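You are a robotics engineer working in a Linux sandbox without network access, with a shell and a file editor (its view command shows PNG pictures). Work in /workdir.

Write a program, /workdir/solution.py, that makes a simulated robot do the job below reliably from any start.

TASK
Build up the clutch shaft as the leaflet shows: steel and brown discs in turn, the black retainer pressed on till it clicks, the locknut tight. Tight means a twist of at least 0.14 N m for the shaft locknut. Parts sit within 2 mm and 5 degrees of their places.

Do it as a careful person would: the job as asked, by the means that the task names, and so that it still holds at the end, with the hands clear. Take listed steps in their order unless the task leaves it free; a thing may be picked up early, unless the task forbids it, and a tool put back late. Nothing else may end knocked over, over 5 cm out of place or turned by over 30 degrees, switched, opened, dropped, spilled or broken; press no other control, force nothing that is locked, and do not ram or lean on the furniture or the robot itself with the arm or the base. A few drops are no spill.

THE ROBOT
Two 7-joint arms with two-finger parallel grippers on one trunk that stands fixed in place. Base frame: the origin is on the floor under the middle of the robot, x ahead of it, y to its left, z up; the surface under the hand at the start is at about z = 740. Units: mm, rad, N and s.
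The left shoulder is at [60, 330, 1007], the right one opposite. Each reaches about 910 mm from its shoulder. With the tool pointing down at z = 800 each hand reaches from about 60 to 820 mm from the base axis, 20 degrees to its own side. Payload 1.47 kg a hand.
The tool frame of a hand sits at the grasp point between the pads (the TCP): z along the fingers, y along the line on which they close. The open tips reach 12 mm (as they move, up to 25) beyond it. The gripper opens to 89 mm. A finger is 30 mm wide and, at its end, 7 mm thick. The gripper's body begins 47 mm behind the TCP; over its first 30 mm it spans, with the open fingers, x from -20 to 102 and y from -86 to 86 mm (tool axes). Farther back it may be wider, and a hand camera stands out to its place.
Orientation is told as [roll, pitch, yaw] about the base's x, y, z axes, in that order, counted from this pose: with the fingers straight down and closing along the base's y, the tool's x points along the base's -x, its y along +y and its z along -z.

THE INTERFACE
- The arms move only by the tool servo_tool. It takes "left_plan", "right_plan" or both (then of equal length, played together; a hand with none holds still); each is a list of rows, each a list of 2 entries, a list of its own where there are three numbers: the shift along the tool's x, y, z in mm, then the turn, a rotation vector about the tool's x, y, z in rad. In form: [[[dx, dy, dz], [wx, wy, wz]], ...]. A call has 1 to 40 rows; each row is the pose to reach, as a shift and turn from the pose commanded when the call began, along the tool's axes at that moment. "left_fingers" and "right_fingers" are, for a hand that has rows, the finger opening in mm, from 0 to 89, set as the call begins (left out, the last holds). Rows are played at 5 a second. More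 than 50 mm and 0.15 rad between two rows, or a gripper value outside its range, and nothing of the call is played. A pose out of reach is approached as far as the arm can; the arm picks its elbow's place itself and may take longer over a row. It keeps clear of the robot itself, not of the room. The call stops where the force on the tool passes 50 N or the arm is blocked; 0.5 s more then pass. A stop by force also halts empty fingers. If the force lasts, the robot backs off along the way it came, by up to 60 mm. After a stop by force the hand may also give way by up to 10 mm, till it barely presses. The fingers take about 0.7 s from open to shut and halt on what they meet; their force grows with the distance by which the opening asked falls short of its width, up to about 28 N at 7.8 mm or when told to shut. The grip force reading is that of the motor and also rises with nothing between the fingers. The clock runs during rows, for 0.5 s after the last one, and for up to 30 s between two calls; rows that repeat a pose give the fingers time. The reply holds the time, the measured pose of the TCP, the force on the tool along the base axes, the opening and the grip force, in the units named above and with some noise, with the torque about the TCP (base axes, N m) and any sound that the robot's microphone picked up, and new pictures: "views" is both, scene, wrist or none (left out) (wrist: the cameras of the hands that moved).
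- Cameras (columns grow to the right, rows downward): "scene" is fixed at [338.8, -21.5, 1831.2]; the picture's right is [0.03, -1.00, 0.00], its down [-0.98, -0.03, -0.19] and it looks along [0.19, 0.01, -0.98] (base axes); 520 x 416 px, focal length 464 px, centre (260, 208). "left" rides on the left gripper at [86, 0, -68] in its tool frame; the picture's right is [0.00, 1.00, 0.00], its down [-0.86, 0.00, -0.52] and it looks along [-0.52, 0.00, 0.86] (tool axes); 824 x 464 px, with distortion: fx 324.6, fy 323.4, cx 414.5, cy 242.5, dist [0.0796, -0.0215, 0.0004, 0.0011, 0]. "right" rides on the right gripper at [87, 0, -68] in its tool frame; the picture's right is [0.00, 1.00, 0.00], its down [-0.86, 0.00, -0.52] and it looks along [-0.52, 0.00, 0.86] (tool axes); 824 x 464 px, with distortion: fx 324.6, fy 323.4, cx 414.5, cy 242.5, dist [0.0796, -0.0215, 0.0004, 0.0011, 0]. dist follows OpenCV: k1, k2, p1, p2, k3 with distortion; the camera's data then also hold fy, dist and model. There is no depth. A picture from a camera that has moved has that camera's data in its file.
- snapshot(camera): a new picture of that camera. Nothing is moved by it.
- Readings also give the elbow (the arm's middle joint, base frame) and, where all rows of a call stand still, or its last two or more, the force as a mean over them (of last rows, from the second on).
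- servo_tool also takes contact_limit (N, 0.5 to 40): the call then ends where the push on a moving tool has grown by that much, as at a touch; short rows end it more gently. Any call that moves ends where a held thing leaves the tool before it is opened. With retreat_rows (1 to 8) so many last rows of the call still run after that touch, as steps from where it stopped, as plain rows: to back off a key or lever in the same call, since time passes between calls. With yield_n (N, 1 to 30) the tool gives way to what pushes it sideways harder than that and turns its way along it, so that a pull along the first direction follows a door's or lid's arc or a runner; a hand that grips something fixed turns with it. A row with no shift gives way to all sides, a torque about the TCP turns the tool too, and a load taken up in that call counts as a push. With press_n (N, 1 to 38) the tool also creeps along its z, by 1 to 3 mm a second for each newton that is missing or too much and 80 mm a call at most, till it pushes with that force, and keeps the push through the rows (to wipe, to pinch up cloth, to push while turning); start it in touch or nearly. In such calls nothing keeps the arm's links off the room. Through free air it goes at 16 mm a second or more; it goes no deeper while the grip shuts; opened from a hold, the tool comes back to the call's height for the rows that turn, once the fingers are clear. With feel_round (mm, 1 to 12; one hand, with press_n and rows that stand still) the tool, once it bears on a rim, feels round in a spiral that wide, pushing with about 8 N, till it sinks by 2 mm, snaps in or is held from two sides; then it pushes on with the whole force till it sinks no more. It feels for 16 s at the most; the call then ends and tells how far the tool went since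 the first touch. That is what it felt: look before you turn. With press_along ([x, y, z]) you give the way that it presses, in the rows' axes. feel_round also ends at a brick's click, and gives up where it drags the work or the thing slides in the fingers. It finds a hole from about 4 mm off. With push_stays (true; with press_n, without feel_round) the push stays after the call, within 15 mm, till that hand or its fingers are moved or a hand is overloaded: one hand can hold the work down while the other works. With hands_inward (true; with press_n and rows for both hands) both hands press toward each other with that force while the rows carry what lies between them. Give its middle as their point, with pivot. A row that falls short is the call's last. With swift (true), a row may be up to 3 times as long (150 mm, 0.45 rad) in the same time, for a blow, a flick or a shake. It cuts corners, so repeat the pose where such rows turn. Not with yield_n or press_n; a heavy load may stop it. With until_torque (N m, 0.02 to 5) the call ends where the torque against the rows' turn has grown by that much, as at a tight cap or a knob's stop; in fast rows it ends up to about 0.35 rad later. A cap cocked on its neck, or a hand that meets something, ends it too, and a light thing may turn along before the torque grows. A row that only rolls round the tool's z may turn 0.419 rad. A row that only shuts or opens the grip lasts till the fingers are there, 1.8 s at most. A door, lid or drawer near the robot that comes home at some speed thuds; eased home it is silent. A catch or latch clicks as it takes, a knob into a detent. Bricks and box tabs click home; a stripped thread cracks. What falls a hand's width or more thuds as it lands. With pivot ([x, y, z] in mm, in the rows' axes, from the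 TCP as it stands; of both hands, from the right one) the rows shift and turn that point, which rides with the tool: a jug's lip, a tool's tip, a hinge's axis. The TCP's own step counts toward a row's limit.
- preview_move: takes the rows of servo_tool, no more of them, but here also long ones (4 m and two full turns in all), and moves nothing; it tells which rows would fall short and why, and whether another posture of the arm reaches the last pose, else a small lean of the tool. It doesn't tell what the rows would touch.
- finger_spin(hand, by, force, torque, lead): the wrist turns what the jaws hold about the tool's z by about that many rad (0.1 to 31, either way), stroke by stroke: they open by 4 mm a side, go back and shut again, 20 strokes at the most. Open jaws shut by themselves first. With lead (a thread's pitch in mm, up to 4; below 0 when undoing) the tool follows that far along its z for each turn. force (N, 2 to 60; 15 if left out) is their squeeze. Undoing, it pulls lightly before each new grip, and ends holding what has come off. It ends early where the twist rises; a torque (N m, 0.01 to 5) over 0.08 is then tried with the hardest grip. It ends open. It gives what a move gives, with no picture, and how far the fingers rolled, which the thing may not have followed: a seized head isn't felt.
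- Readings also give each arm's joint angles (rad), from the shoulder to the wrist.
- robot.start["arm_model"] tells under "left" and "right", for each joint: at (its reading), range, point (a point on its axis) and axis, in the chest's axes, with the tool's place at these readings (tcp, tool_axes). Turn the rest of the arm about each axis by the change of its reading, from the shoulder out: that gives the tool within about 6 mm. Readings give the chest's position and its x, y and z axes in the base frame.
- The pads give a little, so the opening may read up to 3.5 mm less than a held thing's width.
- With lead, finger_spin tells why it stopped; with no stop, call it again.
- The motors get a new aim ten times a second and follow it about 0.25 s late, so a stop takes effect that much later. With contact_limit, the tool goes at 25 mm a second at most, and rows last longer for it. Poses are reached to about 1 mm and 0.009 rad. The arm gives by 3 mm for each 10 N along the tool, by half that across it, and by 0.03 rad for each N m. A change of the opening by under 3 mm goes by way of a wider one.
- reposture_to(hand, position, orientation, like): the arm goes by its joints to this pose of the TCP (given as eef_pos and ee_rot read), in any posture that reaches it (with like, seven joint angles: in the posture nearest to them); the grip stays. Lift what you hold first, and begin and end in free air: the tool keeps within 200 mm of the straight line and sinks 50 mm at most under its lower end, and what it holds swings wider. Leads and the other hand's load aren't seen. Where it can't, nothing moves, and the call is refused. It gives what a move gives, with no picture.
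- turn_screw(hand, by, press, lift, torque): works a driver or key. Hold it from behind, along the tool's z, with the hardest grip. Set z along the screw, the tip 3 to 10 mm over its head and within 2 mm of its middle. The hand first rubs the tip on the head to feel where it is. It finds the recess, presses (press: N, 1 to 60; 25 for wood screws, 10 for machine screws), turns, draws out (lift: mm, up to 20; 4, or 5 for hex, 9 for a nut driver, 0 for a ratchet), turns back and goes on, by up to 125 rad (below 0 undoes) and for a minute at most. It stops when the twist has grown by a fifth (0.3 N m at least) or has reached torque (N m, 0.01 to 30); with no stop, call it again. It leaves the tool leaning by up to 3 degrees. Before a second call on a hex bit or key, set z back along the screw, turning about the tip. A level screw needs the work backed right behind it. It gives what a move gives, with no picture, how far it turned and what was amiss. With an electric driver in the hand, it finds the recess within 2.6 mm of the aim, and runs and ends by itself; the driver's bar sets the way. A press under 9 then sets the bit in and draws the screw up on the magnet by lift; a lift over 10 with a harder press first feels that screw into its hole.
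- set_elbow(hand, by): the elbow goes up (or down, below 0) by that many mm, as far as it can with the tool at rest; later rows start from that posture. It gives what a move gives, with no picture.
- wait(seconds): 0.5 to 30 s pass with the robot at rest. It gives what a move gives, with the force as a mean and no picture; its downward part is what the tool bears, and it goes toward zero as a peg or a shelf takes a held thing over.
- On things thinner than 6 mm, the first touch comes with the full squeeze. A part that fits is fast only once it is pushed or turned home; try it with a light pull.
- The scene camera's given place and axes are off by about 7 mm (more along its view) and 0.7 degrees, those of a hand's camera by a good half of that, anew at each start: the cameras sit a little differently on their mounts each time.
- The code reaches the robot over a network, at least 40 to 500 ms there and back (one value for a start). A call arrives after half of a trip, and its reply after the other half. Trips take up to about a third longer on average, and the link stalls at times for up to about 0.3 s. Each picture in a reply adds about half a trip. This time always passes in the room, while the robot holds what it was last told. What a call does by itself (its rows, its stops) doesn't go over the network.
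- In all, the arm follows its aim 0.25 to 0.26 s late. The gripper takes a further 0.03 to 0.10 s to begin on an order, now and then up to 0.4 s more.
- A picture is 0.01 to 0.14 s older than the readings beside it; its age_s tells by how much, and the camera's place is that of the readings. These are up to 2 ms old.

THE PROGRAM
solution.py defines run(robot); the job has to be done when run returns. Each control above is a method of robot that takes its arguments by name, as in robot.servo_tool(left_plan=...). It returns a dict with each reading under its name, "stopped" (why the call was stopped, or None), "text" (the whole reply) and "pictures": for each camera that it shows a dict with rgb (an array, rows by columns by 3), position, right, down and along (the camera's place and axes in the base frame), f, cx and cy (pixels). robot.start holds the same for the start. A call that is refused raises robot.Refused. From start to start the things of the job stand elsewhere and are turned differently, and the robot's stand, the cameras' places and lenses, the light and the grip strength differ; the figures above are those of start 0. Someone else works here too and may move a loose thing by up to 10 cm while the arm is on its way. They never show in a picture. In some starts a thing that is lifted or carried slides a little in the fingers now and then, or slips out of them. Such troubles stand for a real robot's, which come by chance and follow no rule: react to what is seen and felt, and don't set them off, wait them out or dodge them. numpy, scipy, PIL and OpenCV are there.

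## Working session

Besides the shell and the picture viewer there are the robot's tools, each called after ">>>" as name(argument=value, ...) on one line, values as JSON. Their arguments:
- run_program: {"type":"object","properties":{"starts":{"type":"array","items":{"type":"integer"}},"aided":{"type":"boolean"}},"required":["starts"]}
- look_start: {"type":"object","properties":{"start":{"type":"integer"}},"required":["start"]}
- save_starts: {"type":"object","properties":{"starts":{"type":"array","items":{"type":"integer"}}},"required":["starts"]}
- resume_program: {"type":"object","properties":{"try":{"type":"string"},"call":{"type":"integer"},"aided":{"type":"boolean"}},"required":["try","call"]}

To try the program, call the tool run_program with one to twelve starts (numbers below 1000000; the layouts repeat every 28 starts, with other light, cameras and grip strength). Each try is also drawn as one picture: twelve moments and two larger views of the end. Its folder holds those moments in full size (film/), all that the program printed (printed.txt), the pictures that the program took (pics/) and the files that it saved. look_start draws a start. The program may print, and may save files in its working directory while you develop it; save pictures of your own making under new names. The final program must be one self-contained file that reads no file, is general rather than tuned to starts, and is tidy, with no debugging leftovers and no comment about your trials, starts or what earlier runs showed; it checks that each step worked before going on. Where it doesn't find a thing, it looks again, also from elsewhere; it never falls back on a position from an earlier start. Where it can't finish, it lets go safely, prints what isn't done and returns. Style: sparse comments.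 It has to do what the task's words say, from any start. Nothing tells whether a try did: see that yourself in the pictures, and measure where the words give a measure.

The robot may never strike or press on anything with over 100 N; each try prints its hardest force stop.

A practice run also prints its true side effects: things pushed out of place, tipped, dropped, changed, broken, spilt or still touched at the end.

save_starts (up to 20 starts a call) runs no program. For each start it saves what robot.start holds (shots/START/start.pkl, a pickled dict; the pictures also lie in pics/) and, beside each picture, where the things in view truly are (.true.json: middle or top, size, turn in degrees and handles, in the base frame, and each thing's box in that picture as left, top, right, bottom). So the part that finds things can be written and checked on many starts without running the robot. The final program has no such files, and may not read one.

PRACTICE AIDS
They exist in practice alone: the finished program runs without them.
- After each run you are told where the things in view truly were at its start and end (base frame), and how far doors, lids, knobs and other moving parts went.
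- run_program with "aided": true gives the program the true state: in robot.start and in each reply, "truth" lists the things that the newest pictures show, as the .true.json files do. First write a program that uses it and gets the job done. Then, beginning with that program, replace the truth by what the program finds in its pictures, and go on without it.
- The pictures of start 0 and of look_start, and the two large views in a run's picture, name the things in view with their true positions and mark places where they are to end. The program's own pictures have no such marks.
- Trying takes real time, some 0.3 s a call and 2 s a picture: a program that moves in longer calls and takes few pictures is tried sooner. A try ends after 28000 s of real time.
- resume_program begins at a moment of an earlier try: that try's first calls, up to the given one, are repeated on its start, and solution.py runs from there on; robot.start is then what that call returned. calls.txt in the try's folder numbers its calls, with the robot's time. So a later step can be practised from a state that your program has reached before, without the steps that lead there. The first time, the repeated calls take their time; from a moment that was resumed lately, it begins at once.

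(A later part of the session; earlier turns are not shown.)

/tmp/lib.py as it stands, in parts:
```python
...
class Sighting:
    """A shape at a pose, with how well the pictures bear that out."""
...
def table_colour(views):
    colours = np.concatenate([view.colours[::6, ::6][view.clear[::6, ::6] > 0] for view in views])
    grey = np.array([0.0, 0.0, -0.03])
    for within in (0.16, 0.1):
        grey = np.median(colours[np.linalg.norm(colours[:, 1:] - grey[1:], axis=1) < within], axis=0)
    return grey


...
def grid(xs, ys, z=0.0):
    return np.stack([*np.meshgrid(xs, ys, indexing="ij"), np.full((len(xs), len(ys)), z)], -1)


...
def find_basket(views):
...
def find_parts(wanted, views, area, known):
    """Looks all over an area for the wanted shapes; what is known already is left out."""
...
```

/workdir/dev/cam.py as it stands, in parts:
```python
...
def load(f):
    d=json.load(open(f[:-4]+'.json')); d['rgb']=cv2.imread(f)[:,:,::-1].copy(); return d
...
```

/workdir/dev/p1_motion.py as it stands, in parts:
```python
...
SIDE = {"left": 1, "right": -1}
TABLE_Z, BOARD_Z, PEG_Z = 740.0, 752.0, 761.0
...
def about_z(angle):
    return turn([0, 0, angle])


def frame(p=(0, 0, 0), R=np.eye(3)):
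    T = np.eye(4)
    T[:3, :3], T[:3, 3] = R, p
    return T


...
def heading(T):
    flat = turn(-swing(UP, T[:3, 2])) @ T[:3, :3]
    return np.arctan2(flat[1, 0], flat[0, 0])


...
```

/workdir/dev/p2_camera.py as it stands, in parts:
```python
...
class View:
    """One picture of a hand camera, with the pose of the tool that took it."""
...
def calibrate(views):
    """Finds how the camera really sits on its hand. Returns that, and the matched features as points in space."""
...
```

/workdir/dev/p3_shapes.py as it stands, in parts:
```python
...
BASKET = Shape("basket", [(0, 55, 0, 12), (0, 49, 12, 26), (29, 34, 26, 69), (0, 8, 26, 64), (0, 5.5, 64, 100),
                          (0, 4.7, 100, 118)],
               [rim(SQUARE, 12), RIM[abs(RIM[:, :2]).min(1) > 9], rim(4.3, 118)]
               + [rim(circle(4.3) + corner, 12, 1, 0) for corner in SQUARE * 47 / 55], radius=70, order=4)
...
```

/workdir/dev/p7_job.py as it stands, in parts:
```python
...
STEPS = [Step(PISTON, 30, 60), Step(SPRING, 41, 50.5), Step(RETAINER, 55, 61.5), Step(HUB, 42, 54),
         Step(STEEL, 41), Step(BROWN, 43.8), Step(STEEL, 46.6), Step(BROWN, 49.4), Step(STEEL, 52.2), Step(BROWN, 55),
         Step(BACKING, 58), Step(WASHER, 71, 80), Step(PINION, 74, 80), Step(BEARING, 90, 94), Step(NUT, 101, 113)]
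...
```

```bash
cd /workdir/runs; cat > ../dev/f.sh <<'EOF'
#!/bin/bash
grep -v " pic \|^   basket\|hover" | sed 's/q \[[^]]*\]//; s/  */ /g; s/servo //; s/stopped in row/row/; s/(.* hand)//; s/, /,/g' | cut -c1-${1:-170}
EOF
chmod +x ../dev/f.sh; awk '/KEEP 6/{p=1} p' 024_start6/log.txt | awk '/STEP brown disc 5/{exit} 1' | grep -v "w 8[89].* 0\.[0-9] q" | ../dev/f.sh | head -70
```

```text
KEEP 6 call 480
STEP brown disc 0
 #482 798s l [330.8,450.5,1019.2] [-0.006,0.002,1.0] F [0.4,0.4,-0.3] w 30.5 0.1 
 close brown disc [ 756.05 -378.31 760.48] tilt 15 yaw -121 m 0.35 | err [ 1.05 11.69 -0.52] true tilt 17 dyaw -28.5
 found brown disc [ 755.2 -389.29 761.61] tilt 16 yaw 28 m 0.61 | err [0.2 0.71 0.61] true tilt 17 dyaw -0.3
MISHAP the brown disc is not where it was
STEP brown disc 1
 close brown disc [ 755.92 -389.56 762.51] tilt 16 yaw -32 m 0.70 | err [0.92 0.44 1.51] true tilt 17 dyaw -0.4
 plan right 0.43 True 69.2 [ 0. 0. -1. -5. 0. 19.87]
 #513 840s r [748.1,-407.5,826.2] [-0.15,0.162,-2.644] F [0.3,0.0,-0.3] w 68.6 0.0 
 #514 842s r [751.0,-401.8,825.7] [0.014,0.293,-1.866] F [0.8,-0.1,-0.5] w 68.6 0.0 
 before brown disc [ 755.7 -389.66 762.31] tilt 17 yaw -33 m 0.63 | err [0.7 0.34 1.31] true tilt 17 dyaw -0.6
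 #516 844s r [753.2,-395.9,803.9] [0.016,0.292,-1.878] F [0.2,-0.2,-0.3] w 68.6 0.1 
 #517 846s r [755.6,-391.3,782.6] [0.016,0.292,-1.878] F [0.0,-0.4,-0.2] w 68.6 0.0 
 #518 847s r [754.8,-390.3,782.9] [0.028,0.295,-1.864] F [0.7,0.4,-0.6] w 68.6 0.1 
 #519 849s r [754.7,-390.3,782.9] [0.028,0.295,-1.864] F [-0.5,0.7,0.8] w 53.3 27.5 
 #520 852s r [751.7,-398.1,830.8] [0.03,0.295,-1.864] F [0.6,0.4,0.3] w 0.1 21.6 row 7 : the held thing left the tool
MISHAP the brown disc slipped from the fingers
STEP brown disc 2
 close brown disc [ 753.51 -397.19 761.73] tilt 15 yaw 30 m 0.66 | err [-0.49 -0.19 1.73] true tilt 15 dyaw -0.8
 plan right 0.46 True 69.2 [-0.07 0. -1. 0. 0. 19.87]
 #528 862s r [751.2,-408.7,824.8] [0.003,0.181,-1.826] F [0.0,-0.3,0.1] w 68.8 0.1 
 before brown disc [ 753.55 -397.33 761.45] tilt 15 yaw 30 m 0.62 | err [-0.45 -0.33 1.45] true tilt 15 dyaw -0.9
 #530 864s r [751.5,-404.9,801.8] [-0.001,0.187,-1.825] F [-0.3,-0.3,0.3] w 68.8 0.1 
 #531 866s r [753.0,-401.0,780.8] [-0.001,0.187,-1.825] F [0.1,0.0,0.4] w 68.8 0.0 
 #532 868s r [754.7,-404.9,788.7] [0.0,0.187,-1.833] F [-1.2,-3.4,9.6] w 2.9 25.3 
 #533 871s r [754.3,-404.8,788.7] [0.003,0.185,-1.835] F [0.1,0.2,0.0] w 68.6 0.0 
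 #534 872s r [748.9,-405.4,816.8] [-0.005,0.19,-1.827] F [0.0,0.1,-0.6] w 68.6 0.1 
MISHAP the brown disc was not gripped as meant
STEP brown disc 3
 found brown disc [ 779.7 -470.95 742.31] tilt 0 yaw 1 m 0.64 | err [-0.3 0.05 1.31] true tilt 0 dyaw 0.0
MISHAP the brown disc is not where it was
STEP brown disc 4
 close brown disc [ 779.57 -471.12 743.06] tilt 0 yaw 121 m 0.73 | err [-0.43 -0.12 2.06] true tilt 0 dyaw 0.4
MISHAP the brown disc is out of reach
```

```bash
cd /workdir/runs; awk '/KEEP 1 /{p=1} p' 024_start21/log.txt | awk '/STEP locknut 5/{exit} 1' | grep -v "w 8[89].* 0\.[0-9] q.*\] $" | ../dev/f.sh 190| head -70; cd ../dev; cat sv.py; python - <<'EOF'
import pickle
S=pickle.load(open('/workdir/runs/024_start6/shots.pkl','rb'))
last=None
for i,s in enumerate(S):
    for t in s['truth'] or []:
        if 'brown' in t['name'] and t['centre'][0]>740 and t['centre'][1]<-350:
            k=(tuple(t['centre']),t.get('tilt'))
            if k!=last: print(i,s['n'],k)
            last=k; 
EOF
```

```text
KEEP 1 call 747
STEP locknut 0
 close locknut [ 515.28 -205.48 754.22] tilt 43 yaw -31 m 0.44 | err [-0.72 -0.48 0.22] true tilt 46 dyaw -7.4
 plan left 0.76 True 38.4 [ 0. 0. -1. 0. 0. 24.62]
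 #755 1233s l [467.5,-211.0,805.7] [-0.129,0.743,3.067] F [0.3,-0.2,-1.1] w 38.9 0.1 
 before locknut [ 515.34 -205.62 754.53] tilt 43 yaw -32 m 0.41 | err [-0.66 -0.62 0.53] true tilt 46 dyaw -7.8
 #757 1234s l [484.0,-208.8,788.4] [-0.119,0.749,3.065] F [0.0,0.1,-0.1] w 38.9 0.0 
 #758 1237s l [499.0,-207.7,772.0] [-0.119,0.749,3.063] F [-0.7,-0.1,0.3] w 38.9 0.1 
 #759 1239s l [498.7,-208.0,772.3] [-0.119,0.749,3.065] F [-0.6,0.2,0.7] w 24.3 27.7 
 #760 1241s l [478.9,-210.0,815.1] [-0.119,0.749,3.063] F [-0.7,-0.1,-0.3] w 24.3 27.7 
 #762 1245s l [603.1,78.4,912.9] [0.002,0.0,2.616] F [0.3,0.5,0.0] w 0.1 22.7 heard: thud | row 16 : the held thing left the tool
MISHAP the locknut slipped from the fingers
STEP locknut 1
 found locknut [593.8 -26.62 758.07] tilt 178 yaw -86 m 0.59 | err [-0.2 -0.62 -0.93] true tilt 180 dyaw -11.4
MISHAP the locknut is not where it was
STEP locknut 2
 close locknut [593.55 -25.75 757.75] tilt 179 yaw 39 m 0.73 | err [-0.45 0.25 -1.25] true tilt 180 dyaw -6.4
 plan left 8.41 False 42 [ 0.61 0. 0.79 10.98 0. 24.89]
 #792 1297s l [574.2,-37.2,834.0] [-0.407,-0.014,1.948] F [1.3,0.6,-0.8] w 41.8 0.0 
 #793 1301s l [562.7,-39.9,821.0] [0.001,-0.655,0.417] F [-0.5,0.4,0.0] w 41.8 0.0 
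 before locknut [593.63 -25.39 759. ] tilt 180 yaw 112 m 0.28 | err [-0.37 0.61 -0. ] true tilt 180 dyaw 7.0
 #795 1302s l [575.6,-32.6,802.9] [0.0,-0.656,0.421] F [0.8,-0.2,0.2] w 41.8 0.1 
 #796 1305s l [588.4,-28.4,785.1] [0.002,-0.656,0.421] F [-0.2,-0.3,0.5] w 41.8 0.1 
 #797 1306s l [588.0,-28.6,785.0] [0.002,-0.654,0.421] F [-0.7,-0.4,0.3] w 28.1 28.2 
 #798 1309s l [570.2,-35.7,828.7] [0.002,-0.654,0.419] F [0.1,0.0,0.1] w 0.2 18.7 
MISHAP the locknut slipped from the fingers
STEP locknut 3
 #800 1310s l [571.4,-33.9,831.1] [0.0,-0.658,0.423] F [0.5,0.4,2.0] w 0.2 18.9 row 1 : the held thing left the tool
MISHAP the left hand was stopped on its way
STEP locknut 4
 found locknut [580.45 -27.79 764.41] tilt 145 yaw 26 m 0.56 | err [-0.55 -0.79 0.41] true tilt 147 dyaw -3.3
 close locknut [581.07 -28.08 763.3 ] tilt 147 yaw 20 m 0.67 | err [ 0.07 -1.08 -0.7 ] true tilt 147 dyaw -8.8
 plan right 6.96 False 42 [ 0.87 0. 0.5 8.24 -0. 21.95]
 #868 1419s r [574.8,-40.3,828.5] [-0.34,-0.244,2.351] F [-0.1,0.2,0.4] w 41.4 0.0 
 #869 1421s r [579.2,-52.0,825.9] [-0.014,-0.482,1.552] F [-0.1,0.0,-0.4] w 41.4 0.1 
 before locknut [580.8 -27.86 763.71] tilt 148 yaw 13 m 0.08 | err [-0.2 -0.86 -0.29] true tilt 147 dyaw -15.8
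MISHAP the locknut has moved
# sv.py RUN centre(x,y,z|B) radius idx...  -> crops
from data import *
d=sys.argv[1]; S=pickle.load(open(f'/workdir/runs/{d}/shots.pkl','rb')); c=np.array(eval(sys.argv[2]),float); r=float(sys.argv[3]); ims=[]
for i in sys.argv[4:]:
    x=S[int(i)]; p=dict(x['pic']); p['rgb']=cv2.imdecode(p['rgb'],1); v=View(p,0,np.zeros(6))
    im=crop(v,c,r,380,gamma=.7); cv2.putText(im,i,(4,16),0,.6,(255,255,0),2); ims.append(im)
    print(i,[(t['name'].split()[-2:],t['centre'],t.get('yaw'),t.get('tilt')) for t in x['truth'] or [] if 'size' in t and np.linalg.norm((t['centre']-c)[:2])<r])
montage(ims,min(3,len(ims)))
0 4 ((760.0, -375.0, 762.0), 0)
44 255 ((755.0, -390.0, 761.0), 17)
78 523 ((754.0, -397.0, 760.0), 15)
81 537 ((780.0, -471.0, 741.0), 0)
```

```bash
cd /workdir/runs; grep -h "  plan .*False\|slipped" 024_start26/log.txt 024_start21/log.txt 01[3-7]*/log.txt | grep -A1 False | grep -v "^--" | cut -c1-90; awk '/KEEP 10 /{p=1} p' 024_start6/log.txt | awk '/STEP brown disc 2/{exit} 1' | grep -B4 "MISHAP\|  plan" | grep -v "w 8[89]" | ../dev/f.sh 150;  grep -B5 -A28 "MISHAP the bearing slipped" 024_start21/log.txt | grep -v "w 8[89]" | ../dev/f.sh 150; awk '/KEEP 3 /{p=1} p' 024_start26/log.txt | awk '/STEP pinion 2/{exit} 1' | grep -v "w 8[89]" | ../dev/f.sh 150
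```

```text
  plan left 3.43 False 43.6 [ 0.    0.   -1.    8.    0.   20.92]
  plan left 5.47 False 43.8 [  0.5    0.    -0.87 -10.5    0.    23.91]
  plan right 3.49 False 65 [ 0.5   0.   -0.87 -8.   -0.   12.76]
  plan right 8.66 False 42 [ 0.38  0.    0.92  1.88  0.   25.53]
  plan right 4.17 False 42 [ 0.92  0.   -0.38  8.53 -0.   17.62]
  plan left 4.13 False 43.6 [-0.92  0.    0.38  4.   -0.   19.42]
MISHAP the brown disc slipped from the fingers
  plan left 8.41 False 42 [ 0.61  0.    0.79 10.98  0.   24.89]
MISHAP the locknut slipped from the fingers
  plan right 6.96 False 42 [ 0.87  0.    0.5   8.24 -0.   21.95]
  plan right 7.05 False 42 [ 0.92  0.    0.38  8.53  0.   21.37]
  plan right 6.88 False 42 [ 0.92  0.    0.38  8.53  0.   21.37]
  plan right 6.89 False 42 [ 0.87  0.    0.5   4.24 -0.   21.95]
  plan right 6.92 False 42 [ 0.87  0.    0.5   4.24  0.   21.95]
  plan right 6.96 False 42 [ 0.87  0.    0.5   4.24  0.   21.95]
  plan right 6.97 False 42 [ 0.87  0.    0.5   4.24  0.   23.45]
  plan right 6.84 False 42 [ 0.87  0.    0.5   4.24 -0.   21.95]
  plan right 6.74 False 42 [ 0.87  0.    0.5   4.24 -0.   21.95]
  plan right 7.11 False 42 [ 0.79  0.    0.61  3.89  0.   20.98]
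  plan right 6.76 False 42 [ 0.87  0.    0.5   4.24  0.   21.95]
  plan right 6.71 False 42 [ 0.92  0.    0.38  4.53 -0.   22.87]
  plan left 3.42 False 51.6 [ 0.38  0.   -0.92  0.    0.   18.87]
MISHAP the brown disc slipped from the fingers
  plan left 3.42 False 51.6 [ 0.38  0.   -0.92  0.   -0.   18.87]
MISHAP the steel disc slipped from the fingers
 close brown disc [ 689.91 -274.7 764.68] tilt 0 yaw 30 m 0.67 | err [-0.09 0.3 2.68] true tilt 0 dyaw -0.2
 plan right 0.0 True 69.2 [ 0. 0. -1. 0. 0. 19.87]
--
 #231 404s r [690.1,-275.9,782.2] [0.002,-0.004,-2.878] F [0.3,0.2,-0.5] w 68.6 0.0 
 #232 405s r [689.6,-274.3,782.5] [0.007,0.0,-2.886] F [-0.1,-0.3,0.0] w 68.6 0.1 
 #233 407s r [689.9,-274.8,782.8] [0.007,0.0,-2.886] F [-0.2,0.1,-0.3] w 53.6 27.7 
 #234 410s r [689.9,-274.9,833.1] [0.007,0.002,-2.886] F [0.1,0.0,0.7] w 0.0 21.2 row 7 : the held thing left the tool
MISHAP the brown disc slipped from the fingers
--
 close brown disc [ 759.58 -374.57 764.43] tilt 0 yaw 30 m 0.67 | err [-0.42 0.43 2.43] true tilt 0 dyaw 0.2
 plan right 0.37 True 69.2 [ 0.07 0. -1. 0. 0. 20.67]
--
 #248 430s r [758.2,-374.9,783.3] [0.007,0.066,3.138] F [0.4,0.1,0.0] w 68.8 0.1 
 #249 432s r [758.4,-375.0,783.6] [0.007,0.066,3.138] F [-0.2,-0.4,0.4] w 55.2 27.6 
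 #250 434s r [755.9,-374.3,833.0] [0.0,0.063,3.138] F [-0.1,-0.2,-0.8] w 55.2 27.9 
 #252 435s r [756.2,-374.9,855.8] [0.003,0.072,3.138] F [-0.7,-0.3,0.1] w 0.2 22.4 row 3 : the held thing left the tool
MISHAP the brown disc slipped from the fingers
 #691 1134s r [530.9,-265.4,801.5] [0.0,-0.005,-2.62] F [-0.3,-0.1,0.0] w 45.8 0.0 
 #692 1136s r [529.9,-264.8,779.4] [0.0,-0.005,-2.622] F [-0.8,0.3,0.2] w 45.8 0.1 
 #693 1138s r [530.1,-264.9,779.6] [0.0,-0.005,-2.622] F [-0.8,0.0,-0.6] w 31.3 28.4 
 #694 1140s r [530.2,-265.6,830.5] [0.0,-0.004,-2.622] F [0.1,0.7,-0.3] w 31.3 27.3 
 #696 1144s r [603.8,78.9,907.3] [0.003,-0.003,-2.096] F [-0.9,-0.4,-0.5] w 0.0 22.8 row 17 : the held thing left the tool
MISHAP the bearing slipped from the fingers
STEP bearing 1
 #698 1149s r [327.9,-449.7,1020.6] [0.0,0.002,-0.998] F [1.0,-0.1,0.1] w 0.0 22.5 
 found bearing [580.31 -42.37 765.57] tilt 1 yaw 0 m 0.65 | err [-0.69 -0.37 -0.43] true tilt 0
MISHAP the bearing is not where it was
STEP bearing 2
 close bearing [580.83 -41.91 766.56] tilt 1 yaw 0 m 0.72 | err [-0.17 0.09 0.56] true tilt 0
 plan left 0.02 True 45.8 [ 0. 0. -1. 0. 0. 22.8]
 #728 1188s l [582.5,-39.3,834.9] [-0.004,0.025,0.789] F [-0.1,0.2,-0.7] w 46.3 0.0 
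KEEP 3 call 682
STEP pinion 0
 #684 1144s l [330.6,448.8,1021.7] [-0.003,0.0,1.005] F [0.0,0.3,0.3] w 15.8 0.2 
 close pinion [ 788.04 -281.62 756.35] tilt 19 yaw 110 m 0.43 | err [0.04 0.38 0.35] true tilt 20 dyaw 4.6
 plan right 3.49 False 65 [ 0.5 0. -0.87 -8. -0. 12.76]
 #692 1156s r [785.8,-282.0,813.7] [-0.009,0.19,-3.055] F [-1.0,0.6,-0.2] w 64.8 0.1 
 before pinion [ 788.09 -281.89 756.11] tilt 19 yaw 110 m 0.59 | err [0.09 0.11 0.11] true tilt 20 dyaw 4.7
 #694 1158s r [789.4,-281.6,792.3] [-0.017,0.19,-3.054] F [-0.2,-0.1,-0.9] w 64.8 0.0 
 #695 1160s r [793.3,-282.2,770.4] [-0.017,0.19,-3.056] F [-0.1,0.0,0.9] w 64.8 0.0 
 #696 1162s r [794.3,-281.9,770.7] [-0.017,0.192,-3.056] F [1.1,-0.5,0.4] w 50.8 24.7 
 #697 1164s r [788.0,-283.0,819.1] [-0.017,0.192,-3.056] F [-0.4,0.3,-2.2] w 50.8 24.3 
STEP pinion 1
 in hand 0 [0.59 0.18 0.24 0.2 ] moved [ 0.03 0.01 0.02 0.56 0.67 -0. ] pinion [ 782.51 -283.97 804.55] tilt 21 yaw 110 m 0.59 | err [ 0.51 -0.97 0.55
 #700 1170s r [393.8,-9.5,796.6] [-0.002,0.557,-2.359] F [-0.7,0.4,-2.0] w 50.8 25.5 
 #701 1172s r [394.4,-10.7,778.4] [-0.003,0.557,-2.362] F [-0.3,0.2,-1.4] w 50.8 25.2 
 #702 1175s r [393.4,-9.7,767.3] [-0.003,0.557,-2.362] F [-0.9,1.0,0.3] w 50.8 24.8 row 9 : touch
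 #703 1176s r [393.5,-9.7,767.2] [-0.002,0.557,-2.362] F [-0.1,1.1,-0.4] w 65.0 0.0 
 #704 1178s r [377.9,-24.8,816.1] [-0.002,0.557,-2.36] F [0.2,0.4,-1.5] w 65.0 0.0 
 #706 1184s r [331.2,-451.0,1018.9] [0.002,0.0,-1.002] F [-0.5,0.0,-0.1] w 65.0 0.0 
 close pinion [392.88 -8.2 745.06] tilt 7 yaw 3 m 0.39 | err [-1.12 1.8 -2.94] true tilt 0 dyaw 6.7
 found pinion [393.78 -9.41 747.73] tilt 1 yaw 2 m 0.47 | err [-0.22 0.59 -0.27] true tilt 0 dyaw 6.3
MISHAP the pinion is not where it was
```

```bash
cd /workdir/dev; cat > t_mem.py <<'EOF'
from data import *
import resource
def rss(): return resource.getrusage(resource.RUSAGE_SELF).ru_maxrss//1024
S=pickle.load(open(f'/workdir/runs/{sys.argv[1]}/shots.pkl','rb'))[:16]
views=[];t0=time.process_time()
print('start',rss())
for h in SIDE:
    own=[]
    for x in S:
        if x['cam']==h:
            p=dict(x['pic']); p['rgb']=cv2.imdecode(p['rgb'],1); own.append(View(p,89,np.zeros(6)))
    calibrate(own); g=table_colour(own)
    for v in own: v.grey=g
    views+=own
    print('cal',rss(),time.process_time()-t0)
b=find_basket(views); print('basket',rss(),time.process_time()-t0,b.place,b.match)
B=frame([*b.place[:2],BOARD_Z+BASKET.height/2],about_z(heading(b.pose)))
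f=find_parts([s.shape for s in STEPS],views,grid(np.arange(300,950,2.0),B[1,3]+np.arange(-500,500,2.0),BOARD_Z+3),[Sighting(BASKET,B,[])])
print('parts',rss(),time.process_time()-t0,len(f),np.array(sorted(s.match for s in f)))
from collections import Counter
print(Counter(k for v in views for k in v.fields))
EOF
OMP_NUM_THREADS=1 python t_mem.py 024_start26
```

```text
start 150
cal 211 1.9286989620000001
cal 265 3.991940928
basket 811 7.717751118 [554.71  30.56 810.77] 0.6049768185180597
parts 1185 35.637420815000006 15 [0.25 0.48 0.59 0.59 0.59 0.62 0.63 0.63 0.69 0.7  0.71 0.71 0.75 0.75 0.79]
Counter({('gradient', 1.08): 16, ('edges', 1.0): 16, ('gradient', 0.8): 16, ('edges', 0.0): 16, ('edges', 0.5): 16, ('gradient', 1.9683000000000004): 16, ('edges', 2.0): 16, ('gradient', 1.4580000000000002): 14, ('edges', 1.5): 14, ('gradient', 2.657205000000001): 12, ('edges', 3.0): 10})
```

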